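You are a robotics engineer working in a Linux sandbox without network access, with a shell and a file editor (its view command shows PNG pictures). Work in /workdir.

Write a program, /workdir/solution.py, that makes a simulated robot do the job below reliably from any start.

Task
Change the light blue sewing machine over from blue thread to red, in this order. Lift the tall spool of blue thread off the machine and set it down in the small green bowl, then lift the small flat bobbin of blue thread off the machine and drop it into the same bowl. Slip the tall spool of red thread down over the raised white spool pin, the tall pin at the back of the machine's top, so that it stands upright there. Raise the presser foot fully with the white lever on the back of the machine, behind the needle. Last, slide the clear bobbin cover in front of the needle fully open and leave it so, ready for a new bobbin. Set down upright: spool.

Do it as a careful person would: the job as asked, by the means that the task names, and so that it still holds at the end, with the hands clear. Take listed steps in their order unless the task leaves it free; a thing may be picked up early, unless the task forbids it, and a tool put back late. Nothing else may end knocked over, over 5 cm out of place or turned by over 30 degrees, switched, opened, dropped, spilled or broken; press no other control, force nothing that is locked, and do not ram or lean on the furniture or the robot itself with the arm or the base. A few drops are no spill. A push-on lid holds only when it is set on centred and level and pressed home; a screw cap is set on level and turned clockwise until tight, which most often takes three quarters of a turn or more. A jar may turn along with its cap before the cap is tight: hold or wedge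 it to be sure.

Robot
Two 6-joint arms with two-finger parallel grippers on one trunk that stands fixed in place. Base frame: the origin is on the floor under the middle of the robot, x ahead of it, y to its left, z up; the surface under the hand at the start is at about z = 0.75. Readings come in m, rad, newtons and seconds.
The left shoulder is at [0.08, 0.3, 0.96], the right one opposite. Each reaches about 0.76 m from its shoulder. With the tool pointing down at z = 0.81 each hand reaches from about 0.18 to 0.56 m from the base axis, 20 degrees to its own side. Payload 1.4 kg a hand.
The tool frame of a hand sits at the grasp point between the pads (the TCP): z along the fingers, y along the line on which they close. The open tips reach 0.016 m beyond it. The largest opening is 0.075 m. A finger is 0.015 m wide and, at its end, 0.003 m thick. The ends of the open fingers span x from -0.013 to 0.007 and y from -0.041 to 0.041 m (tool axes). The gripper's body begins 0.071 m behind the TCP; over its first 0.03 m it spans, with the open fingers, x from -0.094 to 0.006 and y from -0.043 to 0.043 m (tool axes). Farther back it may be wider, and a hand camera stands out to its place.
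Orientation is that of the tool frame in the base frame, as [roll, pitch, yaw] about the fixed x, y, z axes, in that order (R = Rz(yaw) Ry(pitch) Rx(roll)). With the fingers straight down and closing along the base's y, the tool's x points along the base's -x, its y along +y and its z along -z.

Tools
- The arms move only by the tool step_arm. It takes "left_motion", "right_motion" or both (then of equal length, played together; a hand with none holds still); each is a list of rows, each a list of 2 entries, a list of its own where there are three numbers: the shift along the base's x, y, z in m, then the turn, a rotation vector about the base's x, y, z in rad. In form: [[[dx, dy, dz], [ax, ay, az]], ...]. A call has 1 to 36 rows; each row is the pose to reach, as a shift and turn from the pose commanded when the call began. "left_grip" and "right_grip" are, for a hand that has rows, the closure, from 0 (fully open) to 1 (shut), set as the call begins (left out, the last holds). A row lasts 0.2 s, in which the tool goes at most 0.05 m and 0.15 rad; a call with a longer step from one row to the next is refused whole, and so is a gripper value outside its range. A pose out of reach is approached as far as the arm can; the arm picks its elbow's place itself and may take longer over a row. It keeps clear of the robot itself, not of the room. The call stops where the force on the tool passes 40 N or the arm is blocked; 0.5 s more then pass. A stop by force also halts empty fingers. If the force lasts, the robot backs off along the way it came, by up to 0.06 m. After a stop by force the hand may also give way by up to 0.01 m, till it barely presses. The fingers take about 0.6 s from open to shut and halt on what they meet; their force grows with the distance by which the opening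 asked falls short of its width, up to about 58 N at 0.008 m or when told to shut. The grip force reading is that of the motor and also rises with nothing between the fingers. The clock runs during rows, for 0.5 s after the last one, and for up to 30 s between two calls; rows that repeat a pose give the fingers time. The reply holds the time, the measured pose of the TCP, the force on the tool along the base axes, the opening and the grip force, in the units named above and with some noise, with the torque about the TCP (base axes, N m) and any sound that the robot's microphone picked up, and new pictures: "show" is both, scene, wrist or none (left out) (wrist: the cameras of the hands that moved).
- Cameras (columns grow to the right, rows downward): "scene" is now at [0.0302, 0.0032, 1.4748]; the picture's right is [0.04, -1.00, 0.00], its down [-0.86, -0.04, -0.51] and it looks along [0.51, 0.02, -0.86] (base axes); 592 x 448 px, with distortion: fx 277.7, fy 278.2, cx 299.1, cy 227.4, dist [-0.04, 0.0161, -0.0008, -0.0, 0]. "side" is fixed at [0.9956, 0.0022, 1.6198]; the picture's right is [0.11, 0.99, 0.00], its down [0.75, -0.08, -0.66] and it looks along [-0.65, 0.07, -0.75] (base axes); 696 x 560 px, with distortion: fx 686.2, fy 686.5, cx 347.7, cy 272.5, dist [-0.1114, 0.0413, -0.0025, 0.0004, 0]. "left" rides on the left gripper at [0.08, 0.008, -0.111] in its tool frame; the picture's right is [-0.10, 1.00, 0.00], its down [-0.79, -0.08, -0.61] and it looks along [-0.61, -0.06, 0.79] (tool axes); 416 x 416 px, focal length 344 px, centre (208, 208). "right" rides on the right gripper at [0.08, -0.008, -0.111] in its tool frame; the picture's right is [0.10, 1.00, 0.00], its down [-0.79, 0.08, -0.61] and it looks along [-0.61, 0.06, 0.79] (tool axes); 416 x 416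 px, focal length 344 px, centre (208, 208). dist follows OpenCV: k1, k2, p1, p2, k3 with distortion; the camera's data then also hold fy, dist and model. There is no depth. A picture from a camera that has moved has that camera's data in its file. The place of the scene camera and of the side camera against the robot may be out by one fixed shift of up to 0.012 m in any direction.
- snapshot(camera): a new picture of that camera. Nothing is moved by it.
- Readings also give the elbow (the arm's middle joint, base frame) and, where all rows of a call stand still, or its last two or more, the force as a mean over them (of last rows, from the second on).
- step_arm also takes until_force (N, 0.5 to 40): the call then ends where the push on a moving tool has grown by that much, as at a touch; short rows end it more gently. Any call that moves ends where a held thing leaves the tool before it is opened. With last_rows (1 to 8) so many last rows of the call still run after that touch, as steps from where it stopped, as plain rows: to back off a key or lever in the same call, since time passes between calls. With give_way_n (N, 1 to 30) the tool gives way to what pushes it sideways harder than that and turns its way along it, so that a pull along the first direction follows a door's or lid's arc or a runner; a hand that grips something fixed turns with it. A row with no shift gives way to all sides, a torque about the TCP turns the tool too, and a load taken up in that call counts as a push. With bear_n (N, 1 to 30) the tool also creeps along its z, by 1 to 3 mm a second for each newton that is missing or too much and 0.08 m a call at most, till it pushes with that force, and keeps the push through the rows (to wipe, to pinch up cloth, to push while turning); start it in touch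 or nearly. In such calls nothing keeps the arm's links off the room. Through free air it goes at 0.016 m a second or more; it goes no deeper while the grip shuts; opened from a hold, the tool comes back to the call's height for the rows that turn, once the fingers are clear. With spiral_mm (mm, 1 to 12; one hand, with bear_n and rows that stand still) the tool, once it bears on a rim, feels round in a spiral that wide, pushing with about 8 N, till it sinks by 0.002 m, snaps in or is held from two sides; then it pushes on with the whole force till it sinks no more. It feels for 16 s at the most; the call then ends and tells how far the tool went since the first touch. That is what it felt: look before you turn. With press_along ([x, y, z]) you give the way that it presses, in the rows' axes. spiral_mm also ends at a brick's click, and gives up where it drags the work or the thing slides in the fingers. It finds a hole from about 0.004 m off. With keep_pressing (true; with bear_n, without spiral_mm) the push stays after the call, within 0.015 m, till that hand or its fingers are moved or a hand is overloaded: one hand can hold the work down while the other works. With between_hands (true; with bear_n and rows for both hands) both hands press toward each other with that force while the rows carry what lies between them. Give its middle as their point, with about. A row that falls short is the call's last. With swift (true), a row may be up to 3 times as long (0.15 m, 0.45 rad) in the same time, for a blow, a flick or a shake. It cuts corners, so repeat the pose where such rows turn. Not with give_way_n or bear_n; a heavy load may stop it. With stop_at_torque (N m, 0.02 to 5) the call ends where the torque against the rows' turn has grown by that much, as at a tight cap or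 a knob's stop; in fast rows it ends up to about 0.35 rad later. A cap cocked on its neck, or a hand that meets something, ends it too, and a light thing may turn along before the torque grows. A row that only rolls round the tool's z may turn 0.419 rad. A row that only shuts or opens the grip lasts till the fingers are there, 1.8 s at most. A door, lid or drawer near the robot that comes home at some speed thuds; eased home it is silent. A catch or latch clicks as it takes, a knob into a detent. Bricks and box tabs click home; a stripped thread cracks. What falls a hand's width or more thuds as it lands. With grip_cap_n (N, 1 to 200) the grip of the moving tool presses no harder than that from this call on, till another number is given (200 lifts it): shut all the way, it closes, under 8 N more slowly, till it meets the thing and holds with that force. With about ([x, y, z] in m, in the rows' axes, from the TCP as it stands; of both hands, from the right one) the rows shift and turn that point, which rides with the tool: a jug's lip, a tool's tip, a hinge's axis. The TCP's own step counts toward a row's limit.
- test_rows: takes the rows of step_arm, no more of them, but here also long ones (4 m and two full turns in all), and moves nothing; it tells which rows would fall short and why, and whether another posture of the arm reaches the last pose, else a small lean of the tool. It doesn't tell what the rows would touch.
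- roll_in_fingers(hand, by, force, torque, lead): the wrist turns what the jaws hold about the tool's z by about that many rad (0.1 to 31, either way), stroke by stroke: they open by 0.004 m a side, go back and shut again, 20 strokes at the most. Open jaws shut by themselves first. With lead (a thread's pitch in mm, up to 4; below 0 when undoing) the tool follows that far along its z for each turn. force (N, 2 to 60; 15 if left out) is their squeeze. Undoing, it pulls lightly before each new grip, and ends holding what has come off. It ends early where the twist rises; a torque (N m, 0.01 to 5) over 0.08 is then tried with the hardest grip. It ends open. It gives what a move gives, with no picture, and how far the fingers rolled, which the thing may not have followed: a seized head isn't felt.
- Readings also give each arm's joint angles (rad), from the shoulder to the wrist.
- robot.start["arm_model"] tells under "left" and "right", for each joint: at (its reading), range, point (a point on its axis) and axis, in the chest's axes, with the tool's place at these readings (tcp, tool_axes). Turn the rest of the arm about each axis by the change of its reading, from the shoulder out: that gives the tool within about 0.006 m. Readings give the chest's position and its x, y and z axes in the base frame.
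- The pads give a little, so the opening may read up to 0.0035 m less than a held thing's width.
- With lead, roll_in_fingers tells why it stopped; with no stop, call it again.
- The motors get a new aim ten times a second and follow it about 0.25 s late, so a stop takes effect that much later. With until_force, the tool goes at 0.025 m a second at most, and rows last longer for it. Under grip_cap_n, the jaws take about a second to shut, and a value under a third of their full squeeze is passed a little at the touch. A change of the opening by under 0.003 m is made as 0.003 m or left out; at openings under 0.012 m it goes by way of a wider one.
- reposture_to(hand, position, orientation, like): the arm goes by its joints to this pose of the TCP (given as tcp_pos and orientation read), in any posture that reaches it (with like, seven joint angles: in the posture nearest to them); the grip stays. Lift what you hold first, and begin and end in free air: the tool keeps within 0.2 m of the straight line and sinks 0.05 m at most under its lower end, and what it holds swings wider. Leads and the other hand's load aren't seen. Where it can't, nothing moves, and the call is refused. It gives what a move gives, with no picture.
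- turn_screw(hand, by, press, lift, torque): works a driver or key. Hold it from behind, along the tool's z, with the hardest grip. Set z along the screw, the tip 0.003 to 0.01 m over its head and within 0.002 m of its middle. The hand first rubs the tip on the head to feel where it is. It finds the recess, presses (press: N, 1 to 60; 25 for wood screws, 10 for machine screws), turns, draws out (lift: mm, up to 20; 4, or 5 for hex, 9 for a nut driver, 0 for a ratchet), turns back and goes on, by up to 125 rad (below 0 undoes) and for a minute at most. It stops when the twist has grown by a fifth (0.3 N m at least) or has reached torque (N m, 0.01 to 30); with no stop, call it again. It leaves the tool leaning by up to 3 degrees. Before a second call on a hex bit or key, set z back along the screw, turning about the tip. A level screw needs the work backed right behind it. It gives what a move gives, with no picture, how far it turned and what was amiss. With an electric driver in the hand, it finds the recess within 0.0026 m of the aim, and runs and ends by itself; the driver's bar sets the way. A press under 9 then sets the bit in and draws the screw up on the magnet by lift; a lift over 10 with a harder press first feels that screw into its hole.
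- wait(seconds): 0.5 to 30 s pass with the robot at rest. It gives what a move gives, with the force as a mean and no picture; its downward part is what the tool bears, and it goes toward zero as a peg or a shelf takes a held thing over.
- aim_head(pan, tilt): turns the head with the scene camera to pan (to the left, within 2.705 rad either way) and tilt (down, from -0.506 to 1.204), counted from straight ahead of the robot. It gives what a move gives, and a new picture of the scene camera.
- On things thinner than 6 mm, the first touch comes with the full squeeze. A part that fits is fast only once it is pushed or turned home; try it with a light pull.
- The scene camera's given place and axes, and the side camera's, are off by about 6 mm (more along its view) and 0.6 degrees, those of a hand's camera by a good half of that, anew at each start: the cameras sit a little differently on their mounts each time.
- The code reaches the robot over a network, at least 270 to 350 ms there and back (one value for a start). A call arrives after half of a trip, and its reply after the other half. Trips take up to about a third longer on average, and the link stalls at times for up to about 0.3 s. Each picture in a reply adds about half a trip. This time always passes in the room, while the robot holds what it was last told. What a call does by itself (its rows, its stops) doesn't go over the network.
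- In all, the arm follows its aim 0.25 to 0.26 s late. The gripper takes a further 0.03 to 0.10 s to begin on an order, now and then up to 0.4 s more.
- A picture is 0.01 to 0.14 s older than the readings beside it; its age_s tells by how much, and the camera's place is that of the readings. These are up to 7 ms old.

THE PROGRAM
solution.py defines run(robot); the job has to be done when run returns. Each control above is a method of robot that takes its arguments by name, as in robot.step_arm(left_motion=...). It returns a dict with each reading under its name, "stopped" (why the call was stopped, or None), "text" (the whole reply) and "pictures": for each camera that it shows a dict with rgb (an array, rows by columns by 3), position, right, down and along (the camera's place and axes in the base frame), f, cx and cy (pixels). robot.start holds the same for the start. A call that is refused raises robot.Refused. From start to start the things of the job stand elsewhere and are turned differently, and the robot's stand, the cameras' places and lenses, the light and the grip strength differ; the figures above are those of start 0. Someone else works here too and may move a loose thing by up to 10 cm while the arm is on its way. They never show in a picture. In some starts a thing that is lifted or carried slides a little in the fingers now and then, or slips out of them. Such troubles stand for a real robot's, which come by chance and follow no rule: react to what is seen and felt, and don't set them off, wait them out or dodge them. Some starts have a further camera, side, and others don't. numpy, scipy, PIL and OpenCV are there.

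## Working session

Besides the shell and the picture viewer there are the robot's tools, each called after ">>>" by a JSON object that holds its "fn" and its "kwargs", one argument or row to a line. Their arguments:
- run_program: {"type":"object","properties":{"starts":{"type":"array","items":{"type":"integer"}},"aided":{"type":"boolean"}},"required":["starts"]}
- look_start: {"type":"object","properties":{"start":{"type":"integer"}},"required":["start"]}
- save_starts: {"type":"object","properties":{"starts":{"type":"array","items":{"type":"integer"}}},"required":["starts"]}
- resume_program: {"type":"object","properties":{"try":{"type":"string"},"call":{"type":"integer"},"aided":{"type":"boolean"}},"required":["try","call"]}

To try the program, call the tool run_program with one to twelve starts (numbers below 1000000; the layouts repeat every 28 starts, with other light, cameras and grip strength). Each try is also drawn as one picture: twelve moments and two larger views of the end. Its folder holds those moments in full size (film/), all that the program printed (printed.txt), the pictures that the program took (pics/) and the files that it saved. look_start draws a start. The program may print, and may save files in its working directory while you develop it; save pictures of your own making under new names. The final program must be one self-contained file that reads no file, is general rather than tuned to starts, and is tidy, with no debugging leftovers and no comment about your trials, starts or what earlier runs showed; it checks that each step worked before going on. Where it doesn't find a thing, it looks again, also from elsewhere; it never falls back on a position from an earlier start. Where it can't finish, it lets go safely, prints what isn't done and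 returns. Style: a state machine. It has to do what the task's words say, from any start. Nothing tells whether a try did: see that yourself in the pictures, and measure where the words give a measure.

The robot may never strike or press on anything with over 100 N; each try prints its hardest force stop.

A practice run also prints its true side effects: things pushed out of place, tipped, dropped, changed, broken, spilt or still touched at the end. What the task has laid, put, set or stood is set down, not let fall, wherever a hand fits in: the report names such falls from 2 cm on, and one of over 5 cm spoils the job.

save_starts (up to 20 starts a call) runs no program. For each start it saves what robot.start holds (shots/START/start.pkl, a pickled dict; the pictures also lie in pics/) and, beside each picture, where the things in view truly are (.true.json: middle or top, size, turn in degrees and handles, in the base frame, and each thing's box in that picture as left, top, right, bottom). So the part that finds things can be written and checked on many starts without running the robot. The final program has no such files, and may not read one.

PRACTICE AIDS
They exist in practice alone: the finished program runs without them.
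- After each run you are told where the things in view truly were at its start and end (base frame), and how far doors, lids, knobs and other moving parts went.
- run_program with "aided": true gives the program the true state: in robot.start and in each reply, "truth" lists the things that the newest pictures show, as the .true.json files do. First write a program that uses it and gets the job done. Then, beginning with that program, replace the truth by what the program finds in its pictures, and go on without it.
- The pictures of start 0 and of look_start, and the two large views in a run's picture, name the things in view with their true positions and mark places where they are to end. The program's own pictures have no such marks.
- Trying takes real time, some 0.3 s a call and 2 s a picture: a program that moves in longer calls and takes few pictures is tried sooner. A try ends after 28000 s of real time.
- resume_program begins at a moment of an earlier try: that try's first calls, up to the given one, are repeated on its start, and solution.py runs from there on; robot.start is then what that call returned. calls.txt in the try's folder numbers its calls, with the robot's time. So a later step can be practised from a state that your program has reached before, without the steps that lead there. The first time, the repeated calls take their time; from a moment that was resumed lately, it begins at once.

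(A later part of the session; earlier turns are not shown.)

```bash
cd /workdir && cat src/a_geom.py src/b_shapes.py src/c_models.py
```

```text
"""Change a sewing machine over from blue thread to red.

The arms' readings are some degrees off, so each arm is calibrated against the machine itself: a model of the
machine's edges is fitted to the hand camera's pictures. All work is planned in the machine's frame, whose origin lies
on the table under the spool pin, with x toward the handwheel, y toward the machine's back and z up.
The job itself is the state machine at the end of the file.
"""
import itertools
from collections import Counter, namedtuple
from enum import Enum

import cv2
import numpy as np
from scipy.spatial.transform import Rotation

MM = 0.001
DEGREE = np.pi / 180
ALONG, BACK, UP = np.eye(3)


# ---------------------------------------------------------------- geometry
# A pose is a 4x4 matrix. A twist is (shift, turn) about the origin of its frame. Most helpers also take stacks.

def mm(*values):
    return np.array(values, float) * MM


def length(v):
    return np.sqrt(dot(v, v))


def unit(v):
    v = np.asarray(v, float)
    return v / np.maximum(length(v), 1e-12)[..., None]


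def dot(a, b):
    return np.einsum('...i,...i', a, b)


def skew(v):
    return np.cross(np.eye(3), np.asarray(v, float)[..., None, :])


def rotm(v):
    K, half_turns = skew(v), length(v)[..., None, None] / np.pi
    return np.eye(3) + np.sinc(half_turns) * K + 0.5 * np.sinc(half_turns / 2) ** 2 * (K @ K)


def rotv(R):
    return Rotation.from_matrix(R.reshape(-1, 3, 3)).as_rotvec().reshape(R.shape[:-1])


def nearest_rotation(M):
    u, _, vt = np.linalg.svd(M)
    return u @ vt


def pose(position=(0, 0, 0), R=np.eye(3)):
    T = np.zeros(np.broadcast_shapes(np.shape(position)[:-1], R.shape[:-2]) + (4, 4))
    T[..., :3, :3], T[..., :3, 3], T[..., 3, 3] = R, position, 1
    return T


def place(T):
    return T[..., :3, 3]


def axes(T):
    return T[..., :3, :3]


def inv(T):
    R = axes(T).swapaxes(-1, -2)
    return pose(-dot(R, place(T)[..., None, :]), R)


def apply(T, points):
    points = np.asarray(points, float)
    return points @ axes(T).swapaxes(-1, -2) + (place(T)[..., None, :] if points.ndim > 1 else place(T))


def shifted(T, shift):
    return pose(place(T) + shift, axes(T))


def twist_pose(d):
    return pose(d[..., :3], rotm(d[..., 3:]))


def pose_twist(T):
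    return np.concatenate([place(T), rotv(axes(T))], -1)


def difference(A, B):
    """The shift and the turn, along the outer frame's axes, that take pose B to pose A."""
    return np.concatenate([place(A) - place(B), rotv(axes(A) @ axes(B).swapaxes(-1, -2))], -1)


def between(A, B, shares):
    step = np.outer(shares, difference(B, A))
    return pose(place(A) + step[:, :3], rotm(step[:, 3:]) @ axes(A))


def spread(shift, turn):
    """Covariance of a twist from standard deviations in mm and degrees."""
    return np.diag(np.r_[np.ones(3) * shift * MM, np.ones(3) * turn * DEGREE] ** 2 + 1e-14)


def carried(covariance, T):
    """The covariance of a twist in the frame T, as one in the frame that T is given in."""
    A = np.block([[axes(T), skew(place(T)) @ axes(T)], [np.zeros((3, 3)), axes(T)]])
    return A @ covariance @ A.T


def level(heading):
    """The level direction of this heading in degrees."""
    heading = np.radians(heading)
    return np.stack([np.cos(heading), np.sin(heading), 0 * heading], -1)


def heading_of(v):
    return np.degrees(np.arctan2(v[..., 1], v[..., 0]))


def turned(degrees, axis=UP):
    return pose(R=rotm(np.multiply.outer(np.radians(degrees), axis)))


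def hand_pose(position, heading, pitch, roll=0.0):
    """Tool pose with the fingers pointing along `heading` and `pitch` degrees below level."""
    return pose(position) @ turned(heading) @ turned(np.add(pitch, 90), BACK) @ turned(roll)


def grid(*ranges):
    """All combinations of the values, as one array for each range."""
    return np.array(list(itertools.product(*ranges)), float).T


# ---------------------------------------------------------------- shapes
# Things are found by their edges. Each edge names the colour mix that rises when one leaves the thing across it.

LIGHTER, DARKER, LESS_BLUE, BLUER, LESS_RED, LESS_NAVY, WARMER, ANY_CHANGE = range(8)
COLOUR_MIX = np.array([[.35, .45, .2], [-.35, -.45, -.2], [1, 0, -1], [-1, 0, 1], [-.8, 1, 0], [.4, .6, -.8],
                       [1, .3, -.6], [.2, .3, .5]], np.float32)


class Shape:
    """Edge samples of a rigid thing, given in mm in its own frame."""

    def __init__(self):
        self.parts = []

    def _add(self, name, mix, painted, centre, tangent, face1, face2, radius):
        centre = np.atleast_2d(centre) * MM
        vectors = [np.broadcast_to(unit(v), centre.shape) for v in (tangent, face1, face2)]
        numbers = [np.broadcast_to(v, len(centre)) for v in (radius * MM, mix, painted, name)]
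        self.parts.append([centre] + vectors + numbers)

    def ridge(self, name, mix, centre, tangent, face1, face2, radius=0.0):
        """A rounded edge between two faces; it shows where it lies on the outline."""
        self._add(name, mix, False, centre, tangent, face1, face2, radius)

    def mark(self, name, mix, centre, outward, face):
        """A change of colour on a face; it shows where the face does."""
        self._add(name, mix, True, centre, np.cross(face, outward), face, outward, 0.0)

    def line(self, name, mix, start, end, outward, face, step=0.7):
        """A straight edge that shows wherever `face` does."""
        self._add(name, mix, True, along(start, end, step), np.subtract(end, start), face, outward, 0.0)

    def rod(self, name, mix, start, end, radius, step=1.0):
        """The two sides of a round bar."""
        axis = unit(np.subtract(end, start))
        a = unit(np.cross(axis, [0.6, 0.64, 0.48]))
        faces = [a, np.cross(axis, a), -a, -np.cross(axis, a), a]
        for face1, face2 in zip(faces, faces[1:]):
            self.ridge(name, mix, along(start, end, step), axis, face1, face2, radius)

    def rim(self, name, mix, centre, face, radius):
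        """The round end of a bar."""
        out = fan(face, radius)
        self.ridge(name, mix, centre + radius * out, np.cross(face, out), face, out)

    def lathe(self, name, mix, profile):
        """A body of revolution about z; the profile of (radius, z) runs from the bottom round to the top."""
        ways = unit(np.diff(profile, axis=0))
        for (radius, z), before, after in zip(profile[1:], ways, ways[1:]):
            out = fan(UP, radius)
            self.ridge(name, mix, radius * out + z * UP, np.cross(UP, out),
                       before[1] * out - before[0] * UP, after[1] * out - after[0] * UP)

    def block(self, name, mix, frame, halves, rounding):
        """A box with rounded edges about the pose `frame`."""
        ways = axes(frame).T
        spans = ways * (np.array(halves) - rounding)[:, None]
        for i, a, b in itertools.product(range(3), (-1, 1), (-1, 1)):
            middle = place(frame) / MM + a * spans[i - 1] + b * spans[i - 2]
            self.ridge(name, mix, along(middle - spans[i], middle + spans[i], 0.8), ways[i],
                       a * ways[i - 1], b * ways[i - 2], rounding)

    def disc(self, name, mix, centre, face, radius):
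        out = fan(face, radius)
        self.mark(name, mix, centre + radius * out, out, face)

    def band(self, name, mix, centre, outward, radius):
        """A change of colour round a bar."""
        out = fan(outward, radius)
        self.mark(name, mix, centre + radius * out, outward, out)

    def panel(self, name, mix, corners, face, step=1.5):
        corners = np.array(corners, float)
        for a, b in zip(corners, np.roll(corners, -1, 0)):
            self.mark(name, mix, along(a, b, step), (a + b) / 2 - corners.mean(0), face)

    def slab(self, name, mix, profile, front, back, rounding):
        """A profile in x and z, drawn out from y = front(points) to y = back, with its edges rounded."""
        points, normals, corners = rounded_outline(profile)
        tangents, radius = np.cross(normals, [0, 1, 0]), rounding(points)
        for y, side in ((front(points), -1), (back, 1)):
            centre = points - radius[:, None] * normals
            centre[:, 1] = y - side * radius
            self.ridge(name, mix, centre, tangents, normals, [0, side, 0], radius)
        for centre, face1, face2, bend in corners:
            ends = [centre + [0, y, 0] for y in (front(centre[None])[0] + 4, back - 4)]
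            self.ridge(name, mix, along(*ends, 2.0), [0, 1, 0], face1, face2, bend)

    def done(self):
        (self.centre, self.tangent, self.face1, self.face2,
         self.radius, self.mix, self.painted, self.name) = map(np.concatenate, zip(*self.parts))
        return self

    def outline(self, eye):
        """Every sample's place and outward direction as seen from `eye`, and whether it shows."""
        to_eye = unit(eye - self.centre)
        distance = np.linalg.norm(eye - self.centre, axis=1)
        lean = self.radius / distance
        seen1, seen2 = dot(self.face1, to_eye) - lean, dot(self.face2, to_eye) - lean
        out = unit(np.cross(self.tangent, to_eye))
        out *= np.where(dot(out, self.face1 + self.face2) < 0, -1, 1)[:, None]
        points = self.centre + self.radius[:, None] * (out + lean[:, None] * to_eye)
        out = np.where(self.painted[:, None], self.face2, out)
        shows = np.where(self.painted, seen1 > 0.2, seen1 * seen2 < 0)
        return points, out, shows

    def edges(self, eye):
        """Indices, places, outward directions and colour mixes of the samples that show."""
        points, out, shows = self.outline(eye)
        index = np.flatnonzero(shows)
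        return index, points[index], out[index], self.mix[index]


def along(start, end, step):
    start, end = np.asarray(start, float), np.asarray(end, float)
    count = max(1, int(np.linalg.norm(end - start) / step + 0.37))
    return start + np.outer((np.arange(count) + 0.5) / count, end - start)


def fan(axis, radius):
    """Directions all round an axis, about a millimetre apart at this radius."""
    a = unit(np.cross(axis, [0.6, 0.64, 0.48]))
    turn = np.linspace(0, 2 * np.pi, int(np.clip(6.1 * radius, 16, 120)), endpoint=False)
    return np.outer(np.cos(turn), a) + np.outer(np.sin(turn), np.cross(unit(axis), a))


def rounded_outline(profile):
    """Samples of an anticlockwise polygon of (x, z, corner radius): points, normals and the convex corners."""
    vertices = np.array([[x, 0, z] for x, z, _ in profile], float)
    ways = unit(np.roll(vertices, -1, 0) - vertices)
    faces = np.cross([0, 1, 0], ways)
    arcs, corners = [], []
    for i, (_, _, bend) in enumerate(profile):
        side = np.sign(faces[i] @ ways[i - 1])
        centre = vertices[i] - side * bend * (faces[i - 1] + faces[i]) / (1 + faces[i - 1] @ faces[i])
        normals = unit(along(faces[i - 1], faces[i], 1.7 / bend))
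        arcs.append((centre + side * bend * faces[i - 1], centre + side * bend * normals, normals,
                     centre + side * bend * faces[i]))
        if side > 0:
            corners.append((centre, faces[i - 1], faces[i], bend))
    points, normals = [], []
    for i, (_, arc, arc_normals, end) in enumerate(arcs):
        straight = along(end, arcs[(i + 1) % len(arcs)][0], 2.0)
        points += [arc, straight]
        normals += [arc_normals, np.tile(faces[i], (len(straight), 1))]
    return np.concatenate(points), np.concatenate(normals), corners


# ---------------------------------------------------------------- the things

class Machine(Shape):
    """The sewing machine's outline and markings, without the parts of it that hide one another."""

    BODY = [(56.8, 30, 3), (58.4, 235.8, 11.2), (-196.9, 235.8, 13.6), (-197.4, 150.7, 59.3), (-187.5, 125.9, 14.3),
            (-110.8, 125.9, 8.9), (-109.5, 161.8, 14.5), (-29.7, 161.8, 17.5), (-29.7, 67, 21.3), (-213.7, 67, 4),
            (-213.7, 25.2, 17.8), (-105.9, 25.2, 1), (-105.9, 30, 1)]
    BASE = [(59.6, 2.8, 2.5), (59.6, 40.4, 3), (-107.4, 40.4, 3), (-107.4, 12.7, 1), (-207.5, 12.7, 3),
            (-207.5, 2.8, 2.5)]
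    SCREWS = [(-173.1, 199.5), (-63, 199.5), (36.9, 199.5), (16.4, 89.6), (-163.5, 45.4)]
    FRONT, REAR, BASE_FRONT, BASE_REAR = -78.9, 18.9, -82.4, 22.4
    DIAL, DIAL_RADIUS = np.array([-77.2, -92.5, 197.9]), 24.8
    AIR, IN_BODY, IN_BASE, IN_DIAL = range(4)

    def __init__(self):
        super().__init__()
        self.slab('body', LESS_BLUE, self.BODY, self.front, self.REAR,
                  lambda p: np.where((p[:, 2] < 80) & (p[:, 0] < 0), 4.2, 5.5))
        self.slab('base', WARMER, self.BASE, lambda p: np.full(len(p), self.BASE_FRONT), self.BASE_REAR,
                  lambda p: np.full(len(p), 2.0))
        for y, face in ((self.FRONT, -BACK), (self.REAR, BACK)):
            self.mark('joint', LIGHTER, along((-102, y, 40.8), (50, y, 40.8), 2), UP, face)
        for x, z in self.SCREWS:
            self.disc('screw', BLUER, (x, self.REAR, z), BACK, 2.8)
        for name, mix, face, y, (x0, x1, z0, z1) in (('label', BLUER, BACK, 19.2, (-10.4, 39.6, 118.4, 140.6)),
                                                     ('slot', LIGHTER, BACK, 18.9, (-153.9, -144.3, 139.4, 161.5)),
                                                     ('plate', LIGHTER, -BACK, -79.1, (-43.2, 47.5, 186.5, 208.4))):
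            self.panel(name, mix, [(x0, y, z0), (x1, y, z0), (x1, y, z1), (x0, y, z1)], face)
        self.rim('dial', BLUER, self.DIAL, -BACK, self.DIAL_RADIUS)
        self.rim('dial', BLUER, self.DIAL + 12.6 * BACK, BACK, self.DIAL_RADIUS)
        self.disc('well', LIGHTER, (-148.3, -52, 64.2), UP, 12.3)
        self.done()
        self.section = np.zeros((320, 300), np.uint8)
        for kind, profile in ((self.IN_BODY, self.BODY), (self.IN_BASE, self.BASE)):
            cv2.fillPoly(self.section, [np.int32(np.rint(rounded_outline(profile)[0][:, [2, 0]] + [0, 230]))], kind)

    def front(self, p):
        return self.FRONT + 0.4 * np.maximum(169.2 - p[:, 2], 0) * ((p[:, 0] < -90) & (p[:, 2] > 100))

    def solid(self, points):
        """Which part of the machine each point lies in."""
        p = points.reshape(-1, 3) / MM
        x, y, z = p.T
        kind = self.section[np.clip(np.rint(x + 230).astype(int), 0, 319), np.clip(np.rint(z).astype(int), 0, 299)]
        kind = kind * np.where(kind == self.IN_BODY, (y > self.front(p)) & (y < self.REAR),
                               (y > self.BASE_FRONT) & (y < self.BASE_REAR))
        in_dial = np.hypot(x - self.DIAL[0], z - self.DIAL[2]) < self.DIAL_RADIUS - 1
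        kind[in_dial & (y > self.DIAL[1] + 2) & (y < self.FRONT)] = self.IN_DIAL
        return kind.reshape(points.shape[:-1])

    def hides(self, points, eye):
        ray = np.arange(6, 280, 6)[:, None] * MM * unit(eye - points)[:, None]
        return self.solid(points[:, None] + ray).any(1)

    def edges(self, eye):
        index, points, out, mix = super().edges(eye)
        name, painted = self.name[index], self.painted[index]
        off = np.where(painted[:, None], 4 * self.face1[index] + np.outer(name == 'joint', 2 * UP), 1.5 * out)
        start = points + off * MM
        hidden = self.hides(start, eye) | (self.solid(start) != self.AIR) & (name != 'dial') & ~painted
        behind = self.solid(start[:, None] - np.arange(6, 280, 6)[:, None] * MM * unit(eye - points)[:, None])
        behind = behind[np.arange(len(index)), (behind != self.AIR).argmax(1)] * ~painted
        mix = np.where((name == 'body') & (behind == self.IN_BASE), DARKER, mix)
        faint = np.where(name == 'body', np.isin(behind, (self.IN_BODY, self.IN_DIAL)),
                         (name == 'base') & ((behind != self.AIR) | (points[:, 2] < 5 * MM)))
        keep = ~hidden & ~faint
        return index[keep], points[keep], out[keep], mix[keep]


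MACHINE = Machine()

# A finger's outline as the hand camera sees it, in the tool frame, with y counted outward from the pad.
FINGER_OUTLINE = np.array([(-43.6, 0, -39.8), (-31, 0, -20.8), (-17.3, 0, 1), (-4.6, 0, 15.2), (6.3, 0, 15.2),
                           (6.3, 2.7, 15.2), (8.9, 5.9, -15.1), (8.9, 19.2, -46.8)])


def on_finger(points, side, gap):
    return (np.asarray(points, float) + [0, gap / MM / 2, 0]) * [1, side, 1]


def fingers_shape(gap):
    shape = Shape()
    for side in (-1, 1):
        corners = on_finger(FINGER_OUTLINE, side, gap)
        outwards = [(-1, 0, .5)] * 3 + [-side * BACK, UP, side * BACK, side * BACK]
        for a, b, outward in zip(corners, corners[1:], outwards):
            shape.line('finger', LIGHTER, a, b, outward, (.6, 0, -.8))
    return shape.done()


TOP, MIDDLE = 236 * MM, mm(-80, -30, 140)
PIN, PIN_TIP = pose(mm(-0.4, 0.5, 236)), mm(-0.4, 0.5, 282.2)
WINDER = pose(mm(19.2, -23.1, 240))
KNOB = pose(mm(41, -19.7, 236))
BOWL_FLOOR = 7 * MM
BOWL_WALL = np.array([(0, 4), (24, 4), (40, 11), (52, 26), (58, 44)], float)
BOWL_OUTSIDE = np.array([(28, 4), (40, 9), (49, 17), (55, 27), (58.5, 38), (59.3, 44.5), (58, 46), (55, 46)])


def pin_shape():
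    shape = Shape()
    shape.rod('shaft', ANY_CHANGE, 4 * UP, 35 * UP, 2.4)
    shape.rod('cap', ANY_CHANGE, 38 * UP, 44 * UP, 2.85)
    shape.rim('cap', ANY_CHANGE, 46.2 * UP, UP, 1.5)
    return shape.done()


def lever_shape():
    shape = Shape()
    shape.rod('stem', ANY_CHANGE, (0, 15, -5.5), (0, 23, -12.5), 3.0)
    shape.block('paddle', ANY_CHANGE, pose(mm(0, 31.8, -19.7)) @ turned(-37, ALONG), (8, 7.8, 2.3), 1.0)
    return shape.done()


def lip_shape():
    shape = Shape()
    shape.block('lip', ANY_CHANGE, pose(mm(0, 0, -2.4)), (20.2, 1.4, 2.35), 0.3)
    return shape.done()


Part = namedtuple('Part', 'shape shut travel')       # a moving part: its pose when shut and the twist that opens it
BARE_PIN = pin_shape()
LEVER = Part(lever_shape(), pose(mm(-149, 16, 150)), np.r_[0, 0, 0, 55 * DEGREE * ALONG])
COVER = Part(lip_shape(), pose(mm(-147.3, -79.8, 66.4)), np.r_[-34 * MM * BACK, 0, 0, 0])
FINGERTIP = mm(6.3, 0, 15.2)


class Thing:
    """A loose, round thing. Its frame lies in the middle of its foot. `profile` outlines its coloured part in mm."""

    def __init__(self, name, colour, shape, profile, radius, height):
        self.name, self.colour, self.shape = name, colour, shape.done()
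        self.radius, self.height, self.middle = radius * MM, height * MM, height * MM / 2 * UP
        self.skin = np.concatenate([r * fan(UP, 5) + z * UP for r, z in profile]) * MM
        self.rests = [pose()]

    def patch(self, eye):
        """Points that span the coloured part as it shows from `eye`."""
        return self.skin

    def solid(self, foot):
        return post(foot, self.radius / MM, self.height / MM)


class Bowl(Thing):
    def __init__(self):
        shape = Shape()
        shape.lathe('wall', ANY_CHANGE, BOWL_OUTSIDE)
        super().__init__('bowl', 'green', shape, BOWL_OUTSIDE, 60, 46)

    def solid(self, foot):
        return dish(foot)


class Winding(Shape):
    """The outline of the thread on a reel. The flange that is nearer to the eye covers a part of it."""

    def __init__(self, mix, wound, low, high, radius):
        super().__init__()
        self.ends, self.reach = mm(low, high), radius * MM
        self.rod('side', mix, (low + 0.7) * UP, (high - 0.7) * UP, wound)
        for height, outward in ((low, -UP), (high, UP)):
            self.band('end', mix, height * UP, outward, wound)
            self.band('flange', mix, height * UP, outward, radius)

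    def edges(self, eye):
        index, points, out, mix = super().edges(eye)
        height = np.clip(eye[2], *self.ends)
        passing = points + (eye - points) * ((height - points[:, 2]) / (eye[2] - points[:, 2]))[:, None]
        shows = np.where(self.name[index] == 'flange', np.isclose(points[:, 2], height), length(passing[:, :2]) > self.reach)
        return index[shows], points[shows], out[shows], mix[shows]


class Reel(Thing):
    """Thread wound between two flanges. It stands on one of them or lies on its side.

    Each of its `holds` gives a height on its axis and how far beyond the TCP that point lies in the fingers.
    """

    def __init__(self, name, colour, wound, low, high, radius, height, opening, pitches, holds):
        shape = Winding({'blue': LESS_NAVY, 'red': LESS_RED}[colour], wound, low, high, radius)
        super().__init__(name, colour, shape, [(wound, low), (wound, high)], radius, height)
        self.rests += list(pose(self.radius * UP) @ turned(np.arange(0, 180, 15)) @ turned(90, BACK) @ pose(-self.middle))
        self.opening = opening * MM
        pitch, level_held, depth = np.array([(pitch, *hold) for pitch in pitches for hold in holds], float).T
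        self.grips = hand_pose(np.outer(level_held * MM, UP), 0, pitch) @ pose(np.outer(-depth * MM, UP) - MM * ALONG)
        self.insecurity = (depth / 8) ** 2

    def patch(self, eye):
        return self.skin[dot(unit(self.skin * [1, 1, 0]), unit(eye - self.skin)) > -0.1]


BOWL = Bowl()
BOBBIN = Reel('blue bobbin', 'blue', 8.85, 1.5, 9.9, 10, 11.5, 34, range(0, 90, 6), [(7.5, 6), (10, 6), (7, 9), (9.5, 9), (8, 11)])
BLUE_SPOOL, RED_SPOOL = (Reel(f'{colour} spool', colour, 11.8, 3.1, 41.1, 13, 44, 44, range(0, 61, 4),
                              [(22, 7), (28, 0), (34, 0), (36, 6), (39, 10)]) for colour in ('blue', 'red'))
```

```bash
cd /workdir && cat src/d_view.py src/e_chain.py src/f_room.py
```

```text
# ---------------------------------------------------------------- pictures and edge fitting

class View:
    """A picture with its lens. `camera` is its pose as the robot reports it."""

    def __init__(self, picture):
        self.rgb = np.asarray(picture['rgb'], np.float32)
        self.height, self.width = self.rgb.shape[:2]
        self.focal = np.array([picture['f'], picture.get('fy', picture['f'])])
        self.centre = np.array([picture['cx'], picture['cy']]) - 0.5
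        self.dist = np.array(picture.get('dist', np.zeros(5)), float)
        self.camera = pose(picture['position'], nearest_rotation(np.c_[picture['right'], picture['down'], picture['along']]))
        self.clear = np.zeros((self.height, self.width), np.uint8)
        self.clear[3:-3, 3:-3] = 1
        self._slopes = {}

    def project(self, points):
        xy = points[..., :2] / np.maximum(points[..., 2:], 0.005)
        if self.dist.any():
            k1, k2, p1, p2, k3 = self.dist
            x, y = xy[..., :1], xy[..., 1:]
            r2 = np.minimum(x * x + y * y, 4.0)
            xy = xy * (1 + r2 * (k1 + r2 * (k2 + r2 * k3))) + np.concatenate(
                [2 * p1 * x * y + p2 * (r2 + 2 * x * x), p1 * (r2 + 2 * y * y) + 2 * p2 * x * y], -1)
        return xy * self.focal + self.centre

    def rays(self, pixels):
        xy = (np.asarray(pixels, float).reshape(-1, 1, 2) - self.centre) / self.focal
        xy = cv2.undistortPoints(xy, np.eye(3), self.dist)[:, 0]
        return np.c_[xy, np.ones(len(xy))]

    def hide(self, points, margin):
        """Leave the convex hull of these points out of all fits."""
        points = apply(inv(self.camera), points)
        if points[:, 2].max() < 0.02:
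            return
        hull = cv2.convexHull(np.clip(np.rint(self.project(points)), -5000, 5000).astype(np.int32))
        cv2.fillConvexPoly(self.clear, hull, 0)
        cv2.polylines(self.clear, [hull], True, 0, 2 * margin + 1)

    def is_clear(self, pixels):
        return self.at(self.clear, pixels) > 0

    def colours(self, pixels):
        spots = np.asarray(pixels, np.float32).reshape(len(pixels), -1, 2)
        found = cv2.remap(self.rgb, spots, None, cv2.INTER_LINEAR, borderMode=cv2.BORDER_REPLICATE)
        return found.reshape(np.shape(pixels)[:-1] + (3,))

    def tint(self, name):
        """How well each pixel has this colour, from 0 to 1."""
        smooth = cv2.GaussianBlur(self.rgb, (0, 0), 0.7)
        logs = np.log(smooth + 10)
        greys = logs[np.ptp(logs, axis=2) < 0.2]
        r, g, b = np.moveaxis(logs - np.median(greys - greys.mean(1, keepdims=True), 0), 2, 0)
        ramp = lambda value, start, end: np.clip((value - start) / (end - start), 0, 1)
        return {'light blue': ramp(b - r, .1, .22) * ramp(b - r, .6, .45) * ramp(smooth[..., 2], 70, 100),
                'green': ramp(g - (r + b) / 2, .04, .08) * ramp(b - r, -.25, -.12) * ramp(g - b, -.04, .02),
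                'red': ramp(r - g, .35, .6) * ramp(g - b, .28, .16),
                'blue': ramp(b - r, .3, .5) * ramp(b - g, .18, .3)}[name]

    def at(self, image, pixels):
        u = np.clip(np.rint(pixels[..., 0]).astype(int), 0, self.width - 1)
        v = np.clip(np.rint(pixels[..., 1]).astype(int), 0, self.height - 1)
        return image[v, u]

    def slopes(self, blur):
        """Per colour mix and pixel the direction of the edge there, of length 0 (none) to 1 (strong)."""
        if blur not in self._slopes:
            smooth = cv2.GaussianBlur(self.rgb, (0, 0), blur)
            brightness = smooth.max(2)[None, :, :, None] + 60
            slope = np.stack([np.moveaxis(np.gradient(smooth, axis=a) @ COLOUR_MIX.T, 2, 0) for a in (1, 0)], -1)
            slope *= 2.5 * blur / brightness
            self._slopes[blur] = slope / (np.linalg.norm(slope, axis=-1, keepdims=True) + 0.09)
        return self._slopes[blur]


class Fit:
    """The pose of a shape in a camera's frame, found from a guess with the covariance of a twist in the shape's frame."""

    def __init__(self, view, shape, guess, covariance, search=True):
        self.view, self.shape, self.guess, self.pose = view, shape, guess, guess
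        self.covariance = covariance
        self.information = np.zeros((6, 6))
        self.found = self.names = ()
        if search:
            self._search()
        for reach in (4.0, 3.0, 2.0, 2.0):
            self._refine(reach)

    @property
    def count(self):
        return int(np.sum(self.found))

    @property
    def share(self):
        return self.count / max(len(self.found), 1)

    def share_of(self, *names):
        chosen = np.isin(self.names, names)
        return float(np.mean(self.found[chosen])) if chosen.any() else 0.0

    def _samples(self, spacing):
        """The edge samples that show, about `spacing` pixels apart: pixels, normals and how they follow a twist."""
        index, points, out, mix = self.shape.edges(place(inv(self.pose)))
        at = lambda p: self.view.project(apply(self.pose, p))
        pixels = at(points)
        cell = np.c_[np.floor(pixels / spacing), mix]
        keep = np.unique(cell, axis=0, return_index=True)[1]
        keep = keep[apply(self.pose, points[keep])[:, 2] > 0.02]
        index, points, out, mix, pixels = index[keep], points[keep], out[keep], mix[keep], pixels[keep]
        by_shift = np.stack([(at(points + 1e-5 * e) - pixels) / 1e-5 for e in np.eye(3)], -1)
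        normals = unit(np.einsum('nij,nj->ni', by_shift, self.shape.tangent[index])[:, ::-1] * [1, -1])
        normals *= np.sign(np.einsum('ni,nij,nj->n', normals, by_shift, out))[:, None]
        by_twist = np.concatenate([by_shift, np.cross(points[:, None], by_shift)], -1)
        return index, points, pixels, normals, mix, by_twist

    def _search(self):
        """Annealed random search for the pose whose edges agree best with the picture."""
        _, points, pixels, normals, mix, by_twist = self._samples(5.0)
        near = np.all((pixels > -60) & (pixels < [self.view.width + 60, self.view.height + 60]), 1)
        if near.sum() < 8:
            return
        random = np.random.default_rng(0)
        pick = random.permutation(np.flatnonzero(near))[:260]
        points, normals, mix, by_twist = points[pick], normals[pick], mix[pick], by_twist[pick]
        root = np.linalg.cholesky(self.covariance)
        motion = np.einsum('ni,nij->nj', normals, by_twist) @ root
        squares, modes = np.linalg.eigh(motion.T @ motion / len(pick))
        sway = np.sqrt(np.maximum(squares, 1e-9))
        blurs = [b for b in (6.0, 3.0) if b < sway.max() / 1.5] + [1.5, 1.5]
        trials = random.normal(size=(int(np.clip(np.prod(1 + 2.5 * sway / blurs[0]) * 12, 500, 12000)), 6)) * 1.3
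        trials[0] = 0
        for blur in blurs[:1] + blurs:
            at = self.view.project(apply(self.guess @ twist_pose(trials @ (root @ modes).T), points))
            u = np.clip(np.rint(at[..., 0]).astype(int), 0, self.view.width - 1)
            v = np.clip(np.rint(at[..., 1]).astype(int), 0, self.view.height - 1)
            slope = self.view.slopes(blur)[mix, v, u]
            rise, aslant = dot(slope, normals), dot(slope, normals[:, ::-1] * [1, -1])
            agree = np.where(mix == ANY_CHANGE, np.abs(rise), rise) - 0.7 * np.abs(aslant)
            score = np.where(self.view.clear[v, u], np.maximum(agree, 0), 0.15).sum(1) - 0.4 * dot(trials, trials)
            best = trials[np.argsort(-score)[:16]]
            jitter = np.minimum(0.5 * blur / sway, 0.7) * random.normal(size=(50, 16, 6)) * random.random((50, 16, 1))
            trials = np.r_[best, (best + jitter).reshape(-1, 6)]
        self.pose = self.guess @ twist_pose(root @ modes @ best[0])

    def _refine(self, reach):
        """Measure each edge across its line, within `reach` pixels, and fit the pose to the measurements."""
        index, _, pixels, normals, mix, by_twist = self._samples(3.0)
        keep = self.view.is_clear(pixels + 2 * normals) & self.view.is_clear(pixels - 2 * normals)
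        index, pixels, normals, mix, by_twist = index[keep], pixels[keep], normals[keep], mix[keep], by_twist[keep]
        self.names, self.found = self.shape.name[index], np.zeros(len(index), bool)
        if len(index) < 6:
            return
        across = np.arange(-reach - 2.5, reach + 2.51, 0.5)
        spots = (pixels[:, None, None] + across[None, :, None, None] * normals[:, None, None]
                + np.array([-1.0, 0, 1])[None, None, :, None] * (normals[:, ::-1] * [1, -1])[:, None, None])
        colours = self.view.colours(spots).mean(2)
        kernel = np.array([-.15, -.3, -.35, -.2, 0, .2, .35, .3, .15])
        change = np.lib.stride_tricks.sliding_window_view(colours / (colours.max((1, 2), keepdims=True) + 60), 9, 1) @ kernel
        rise = np.where((mix == ANY_CHANGE)[:, None], 0.7 * length(change), dot(change, COLOUR_MIX[mix][:, None]))
        left, middle, right = rise[:, :-2], rise[:, 1:-1], rise[:, 2:]
        places = across[5:-5]
        peaks = np.where((middle >= left) & (middle > right), middle, 0)
        k = (peaks * np.exp(-0.5 * (places / reach) ** 2)).argmax(1)
        n = np.arange(len(k))
        bend = np.minimum(left[n, k] - 2 * middle[n, k] + right[n, k], -1e-9)
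        offset = places[k] + 0.25 * np.clip((left[n, k] - right[n, k]) / bend, -1, 1)
        strength = np.clip((peaks[n, k] - 0.025) / 0.06, 0, 1)
        J = np.einsum('ni,nij->nj', normals, by_twist)
        prior = np.linalg.inv(self.covariance)
        so_far, step = pose_twist(inv(self.guess) @ self.pose), np.zeros(6)
        for _ in range(5):
            error = offset - J @ step
            weight = strength / (1 + (error / (0.3 * reach)) ** 2) ** 2 / 0.8 ** 2
            self.information = J.T @ (J * weight[:, None])
            step = np.linalg.solve(self.information + prior, J.T @ (weight * offset) - prior @ so_far)
        self.pose = self.pose @ twist_pose(step)
        self.found = (strength > 0.15) & (np.abs(offset - J @ step) < 1.2)


# ---------------------------------------------------------------- kinematics and calibration

class Chain:
    """An arm's joints as the robot describes them. Takes one posture or a stack of them."""

    WEIGHTS = np.array([1, 1, 1, 0.2, 0.2, 0.2])

    def __init__(self, model, chest):
        self.used = np.flatnonzero(np.any(model['axis'], 1))
        self.rest = np.array(model['at'])[self.used]
        self.points = apply(chest, model['point'])[self.used]
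        self.ways = unit(model['axis'])[self.used] @ axes(chest).T
        self.tool = chest @ pose(model['tcp'], nearest_rotation(np.transpose(model['tool_axes'])))
        self.screws = np.zeros((6, 4, 4))
        self.screws[:, :3, :3], self.screws[:, :3, 3] = skew(self.ways), np.cross(self.points, self.ways)
        self.low, self.high = np.array(model['range'])[self.used].T + [[0.05], [-0.05]]
        upper_arm, forearm = unit(np.diff(self.points[1:4], axis=0))
        self.straight_elbow = self.rest[2] - np.arccos(upper_arm @ forearm)
        self.low[2] = self.straight_elbow + 0.3
        self.elbow_up = np.where(np.arange(6) == 2, self.straight_elbow + 0.02, -np.inf)

    def forward(self, q):
        """The tool's pose, and a point on and the direction of each joint's axis."""
        angles = (q - self.rest)[..., None, None]
        links = np.eye(4) + np.sin(angles) * self.screws + (1 - np.cos(angles)) * (self.screws @ self.screws)
        for j in range(1, 6):
            links[..., j, :, :] = links[..., j - 1, :, :] @ links[..., j, :, :]
        return (links[..., 5, :, :] @ self.tool, dot(axes(links), self.points[:, None]) + place(links),
                dot(axes(links), self.ways[:, None]))

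    def jacobian(self, q):
        """The tool's pose, and for each joint the shift and turn that it gives the tool."""
        tool, points, ways = self.forward(q)
        return tool, np.concatenate([np.cross(ways, place(tool)[..., None, :] - points), ways], -1)

    def solve(self, target, q, limited=True):
        """The postures for the target poses, starting from q, and whether they get there."""
        shape = target.shape[:-2]
        q, target = np.broadcast_to(q, shape + (6,)).reshape(-1, 6).copy(), target.reshape(-1, 4, 4)
        busy, size = np.arange(len(q)), np.zeros(len(q))
        for _ in range(30):
            tool, J = self.jacobian(q[busy])
            miss = difference(target[busy], tool) * self.WEIGHTS
            size[busy] = length(miss)
            J = J * self.WEIGHTS
            damping = (2e-5 + 0.05 * size[busy] ** 2)[:, None, None] * np.eye(6)
            step = np.linalg.solve(J @ J.swapaxes(1, 2) + damping, J @ miss[..., None])[..., 0]
            new = q[busy] + step * np.minimum(1, 0.4 / (np.abs(step).max(1, keepdims=True) + 1e-9))
            new = np.clip(new, self.low, self.high) if limited else np.maximum(new, self.elbow_up)
            moving = length(new - q[busy]) > 2e-4
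            q[busy], busy = new, busy[moving]
            if not len(busy):
                break
        return q.reshape(shape + (6,)), size.reshape(shape) < 0.5 * MM

    def sharpened(self, q, reading):
        """Coarse joint readings, bettered by the finer reading of the tool's pose."""
        tool, J = self.jacobian(q)
        weights = np.repeat([5, 0.6], 3)
        J = J * weights
        return q + np.linalg.solve(J @ J.T + np.eye(6), J @ (difference(reading, tool) * weights))

    def slack(self, q):
        """How far the postures keep from the joints' ends, in rad."""
        return np.minimum(q - self.low, self.high - q).min(-1)


class Calibration:
    """Where an arm's hand truly is in the machine's frame, learnt from poses measured with its camera.

    The errors are the joints' offsets, a twist of the arm's root and a twist of the tool. What they leave over is
    taken as a smooth function of the posture (a Gaussian process).
    """

    PRIOR = np.diag(np.r_[np.radians([.6, .6, .6, 4.5, 2, 2.5]), mm(9, 9, 9), np.radians([.6, .6, 1]),
                          mm(2, 2, 2), np.radians([.4, .4, .4])] ** 2)
    BEND_WEIGHTS, BEND_DAMPING = np.array([1, 1, 1, 0.43, 0.43, 0.43]), 1.45e-4
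    LEFT_OVER, REACH, NOISE = spread(1.0, 0.2), 0.5, spread(0.2, 0.06)

    def __init__(self, chain, base):
        self.chain, self.base = chain, base
        self.errors = np.zeros(18)
        self.postures, self.seen, self.noise = np.zeros((0, 6)), np.zeros((0, 4, 4)), np.zeros((0, 6, 6))
        self.slopes, self.precision, self.weights = np.zeros((0, 18)), np.zeros((0, 0)), np.zeros((0, 6))

    def deflection(self, q, errors=None):
        """By how much the links stand off the motors: the offsets, and a bend that makes up for their shift at rest."""
        offsets = (self.errors if errors is None else errors)[..., :6]
        moved = place(self.chain.forward(self.chain.rest + offsets)[0]) - place(self.chain.tool)
        J = self.chain.jacobian(q)[1] * self.BEND_WEIGHTS
        bend = np.linalg.solve(J @ J.swapaxes(-1, -2) + self.BEND_DAMPING * np.eye(6), J[..., :3])
        return offsets - dot(bend, moved[..., None, :])

    def _root(self, errors):
        return twist_pose(errors[..., 6:12]) @ self.base

    def _rigid(self, q, errors):
        return self._root(errors) @ self.chain.forward(q + self.deflection(q, errors))[0] @ twist_pose(errors[..., 12:])

    def _slopes(self, q):
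        nudged = self._rigid(q[..., None, :], self.errors + 1e-5 * np.eye(18))
        return pose_twist(inv(self._rigid(q, self.errors))[..., None, :, :] @ nudged).swapaxes(-1, -2) / 1e-5

    def _likeness(self, q):
        return np.exp(-0.5 * (length(q[..., None, :] - self.postures) / self.REACH) ** 2)

    def _left_over(self, q):
        return twist_pose(self._likeness(q) @ self.weights @ self.LEFT_OVER)

    def tool(self, q):
        return self._rigid(q, self.errors) @ self._left_over(q)

    def joints(self, q):
        return apply(self._root(self.errors), self.chain.forward(q + self.deflection(q))[1])

    def solve(self, target, q):
        """The readings at which the tool is truly at the target poses, and whether it gets there."""
        from_root, elbow = inv(self._root(self.errors)), np.eye(6)[2]
        links = q + self.deflection(q)
        for _ in range(2):
            goal = from_root @ target @ inv(twist_pose(self.errors[12:]) @ self._left_over(q))
            links, reached = self.chain.solve(goal, links, limited=False)
            q = np.maximum(links, self.chain.elbow_up + 0.8)
            for _ in range(6):
                deflection = self.deflection(q)
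                miss, slope = links - q - deflection, (self.deflection(q + 1e-3 * elbow) - deflection) / 1e-3
                q = q + miss - slope * np.clip(miss[..., 2:3] / np.maximum(1 + slope[..., 2:3], 0.15), -0.3, 0.3)
                q = np.maximum(q, self.chain.elbow_up)
        return q, reached & (length(miss) < 1e-3) & (self.slack(q) > 0)

    def slack(self, q):
        """How far the postures keep from the joints' ends and from the arm's farthest reach, in rad."""
        bent = [q[..., 2] + more + self.deflection(q + more * np.eye(6)[2])[..., 2] for more in (0, -0.1)]
        return np.minimum(self.chain.slack(q), np.minimum(bent[0] - self.chain.straight_elbow - 0.22, 10 * (bent[0] - bent[1])))

    def doubt(self, q):
        """Covariance of the tool's pose, as a twist in its own frame."""
        J = self._slopes(q)
        shared = J @ self.PRIOR @ self.slopes.T + np.kron(self._likeness(q), self.LEFT_OVER)
        return J @ self.PRIOR @ J.T + self.LEFT_OVER + self.NOISE - shared @ self.precision @ shared.T

    def learn(self, q, tool, covariance):
        self.postures, self.seen = np.r_[self.postures, [q]], np.r_[self.seen, [tool]]
        self.noise = np.r_[self.noise, [covariance + self.NOISE]]
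        count = len(self.postures)
        noise = np.einsum('ij,iab->iajb', np.eye(count), self.noise).reshape(6 * count, -1)
        unexplained = noise + np.kron(self._likeness(self.postures), self.LEFT_OVER)
        for _ in range(4 if count < 6 else 1):
            self.slopes = self._slopes(self.postures).reshape(-1, 18)
            misses = pose_twist(inv(self._rigid(self.postures, self.errors)) @ self.seen).ravel()
            self.precision = np.linalg.inv(self.slopes @ self.PRIOR @ self.slopes.T + unexplained)
            weights = self.precision @ (misses + self.slopes @ self.errors)
            self.errors, self.weights = self.PRIOR @ self.slopes.T @ weights, weights.reshape(-1, 6)


# ---------------------------------------------------------------- keeping clear

def box(x, y, z):
    """The distance function of a box, given by its spans in mm."""
    low, high = np.transpose([x, y, z]) * MM

    def distance(points):
        out = np.abs(points - (low + high) / 2) - (high - low) / 2
        return length(np.maximum(out, 0)) + np.minimum(out.max(-1), 0)
    return distance


def post(foot, radius, height):
    """The distance function of a cylinder that stands on the pose `foot`; sizes in mm."""
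    def distance(points):
        p = apply(inv(foot), points)
        out = np.stack([length(p[..., :2]) - radius * MM, np.abs(p[..., 2] - height * MM / 2) - height * MM / 2], -1)
        return length(np.maximum(out, 0)) + np.minimum(out.max(-1), 0)
    return distance


def dish(foot):
    """The distance function of the bowl's wall."""
    def distance(points):
        p = apply(inv(foot), points)
        p = np.stack([length(p[..., :2]), p[..., 2]], -1)[..., None, :]
        a, way = BOWL_WALL[:-1] * MM, np.diff(BOWL_WALL, axis=0) * MM
        return length(p - a - np.clip(dot(p - a, way) / dot(way, way), 0, 1)[..., None] * way).min(-1) - 2 * MM
    return distance


class Room:
    """What the arms keep clear of, by name, in the machine's frame."""

    FAR = 100 * MM

    def __init__(self, base):
        plate = box((-150, 165), (-420, 420), (800, 865))
        mast = box((-100, 0), (-50, 50), (800, 1600))
        self.solids = {
            'table': lambda points: points[..., 2],
            'clutter': lambda points: points[..., 2] - 40 * MM,
            'plate': lambda points: plate(apply(inv(base), points)),
            'mast': lambda points: mast(apply(inv(base), points)),
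            'top': box((-198, 59), (-79, 19), (162, 236)),
            'head': box((-198, -110), (-71, 19), (126, 170)),
            'pillar': box((-30, 59), (-79, 19), (0, 170)),
            'bed': box((-214, 60), (-80, 20), (0, 67)),
            'foot': box((-208, 60), (-88, 23), (0, 41)),
            'needle': box((-163, -135), (-42, 0), (67, 126)),
            'stitch dial': box((-103, -52), (-95, -79), (172, 223)),
            'tension dial': box((-140, -126), (-85, -79), (190, 218)),
            'reverse lever': box((-7, 17), (-97, -79), (90, 112)),
            'handwheel': box((59, 84), (-62, 2), (158, 222)),
            'plugs': box((59, 100), (-65, 0), (0, 110)),
            'thread guide': box((-150, -118), (-12, 10), (236, 252)),
            'lever': box((-159, -139), (19, 62), (120, 172)),
            'pin': post(PIN, 2.85, 46.2),
            'spindle': post(WINDER, 3, 17),
            'knob': post(KNOB, 7.5, 14),
        }

    def clearances(self, centres, radii, ignore=()):
        """For each solid, its least distance from each set of balls; beyond `FAR` it is only a lower bound."""
        centres = np.asfortranarray(centres)
        low, high = centres.reshape(-1, *centres.shape[-2:]).min(0), centres.reshape(-1, *centres.shape[-2:]).max(0)
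        least = []
        for solid in (solid for name, solid in self.solids.items() if name not in ignore):
            near = solid((low + high) / 2) - length(high - low) / 2 - radii < self.FAR
            least.append((solid(centres[..., near, :]) - radii[near]).min(-1, initial=self.FAR))
        return np.stack(least, -1)


def finger_points():
    """Points on a finger, with y counted outward from its pad."""
    sections = np.array([(-71, -70, 24), (-45, -47, 19), (-15, -28, 6), (1, -17.3, 4.5), (15.2, -4.6, 3)])
    points = []
    for z in (15.2, 12, 8, 4, 0, -4, -8, -12, -16, -20, -25, -32, -43, -57, -71):
        top, thickness = (np.interp(z, sections[:, 0], column) for column in sections.T[1:])
        points += [(x, y, z) for x in np.linspace(top, 6.5, 3) for y in (0, thickness)]
    return np.array(points)


def hand_balls(gaps, camera):
    """Centres in the tool frame, and radii, of balls that fill a hand, opened by each of the gaps, and its camera."""
    fingers = [on_finger(finger_points(), side, gap) * MM for side in (-1, 1) for gap in gaps]
    body = grid((-82, -56, -31, -6), (-33, -11, 11, 33), (-86,)).T * MM
    motor = grid((-44,), (0,), (-120, -145, -170)).T * MM
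    cube = apply(camera, grid((-12.5, 12.5), (-12.5, 12.5), (-25, 0)).T * MM)
    stalk = np.linspace(mm(-10, 0, -130), cube.mean(0), 5)
    parts = [(np.concatenate(fingers), 0), (body, 15), (motor, 36), (cube, 0), (stalk, 12.5)]
    return np.concatenate([p for p, _ in parts]), np.concatenate([np.full(len(p), r * MM) for p, r in parts])


def hand_hulls(gap, camera):
    """The corners, in the tool frame, of convex pieces that make up a hand; the camera's arm comes last."""
    hulls = [grid((-94, 7), (-75, 75), (-100, -68)).T * MM]
    for side in (-1, 1):
        finger = on_finger(np.r_[finger_points(), FINGER_OUTLINE], side, gap)
        hulls += [finger[(finger[:, 2] > low) & (finger[:, 2] < high)] * MM for low, high in ((-21, 16), (-47, -14), (-72, -39))]
    return hulls + [np.r_[apply(camera, grid((-15, 15), (-15, 15), (-27, 2)).T * MM), grid((0,), (-8, 8), (-120, -140)).T * MM]]


def arm_balls(joints):
    """Centres and radii of balls along the forearm and the wrist."""
    shares = np.linspace(0, 1, 6)[:, None]
    forearm = joints[..., 2:3, :] * (1 - shares) + joints[..., 3:4, :] * shares
    return np.concatenate([forearm, joints[..., 4:5, :]], -2), np.full(7, 45 * MM)
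```

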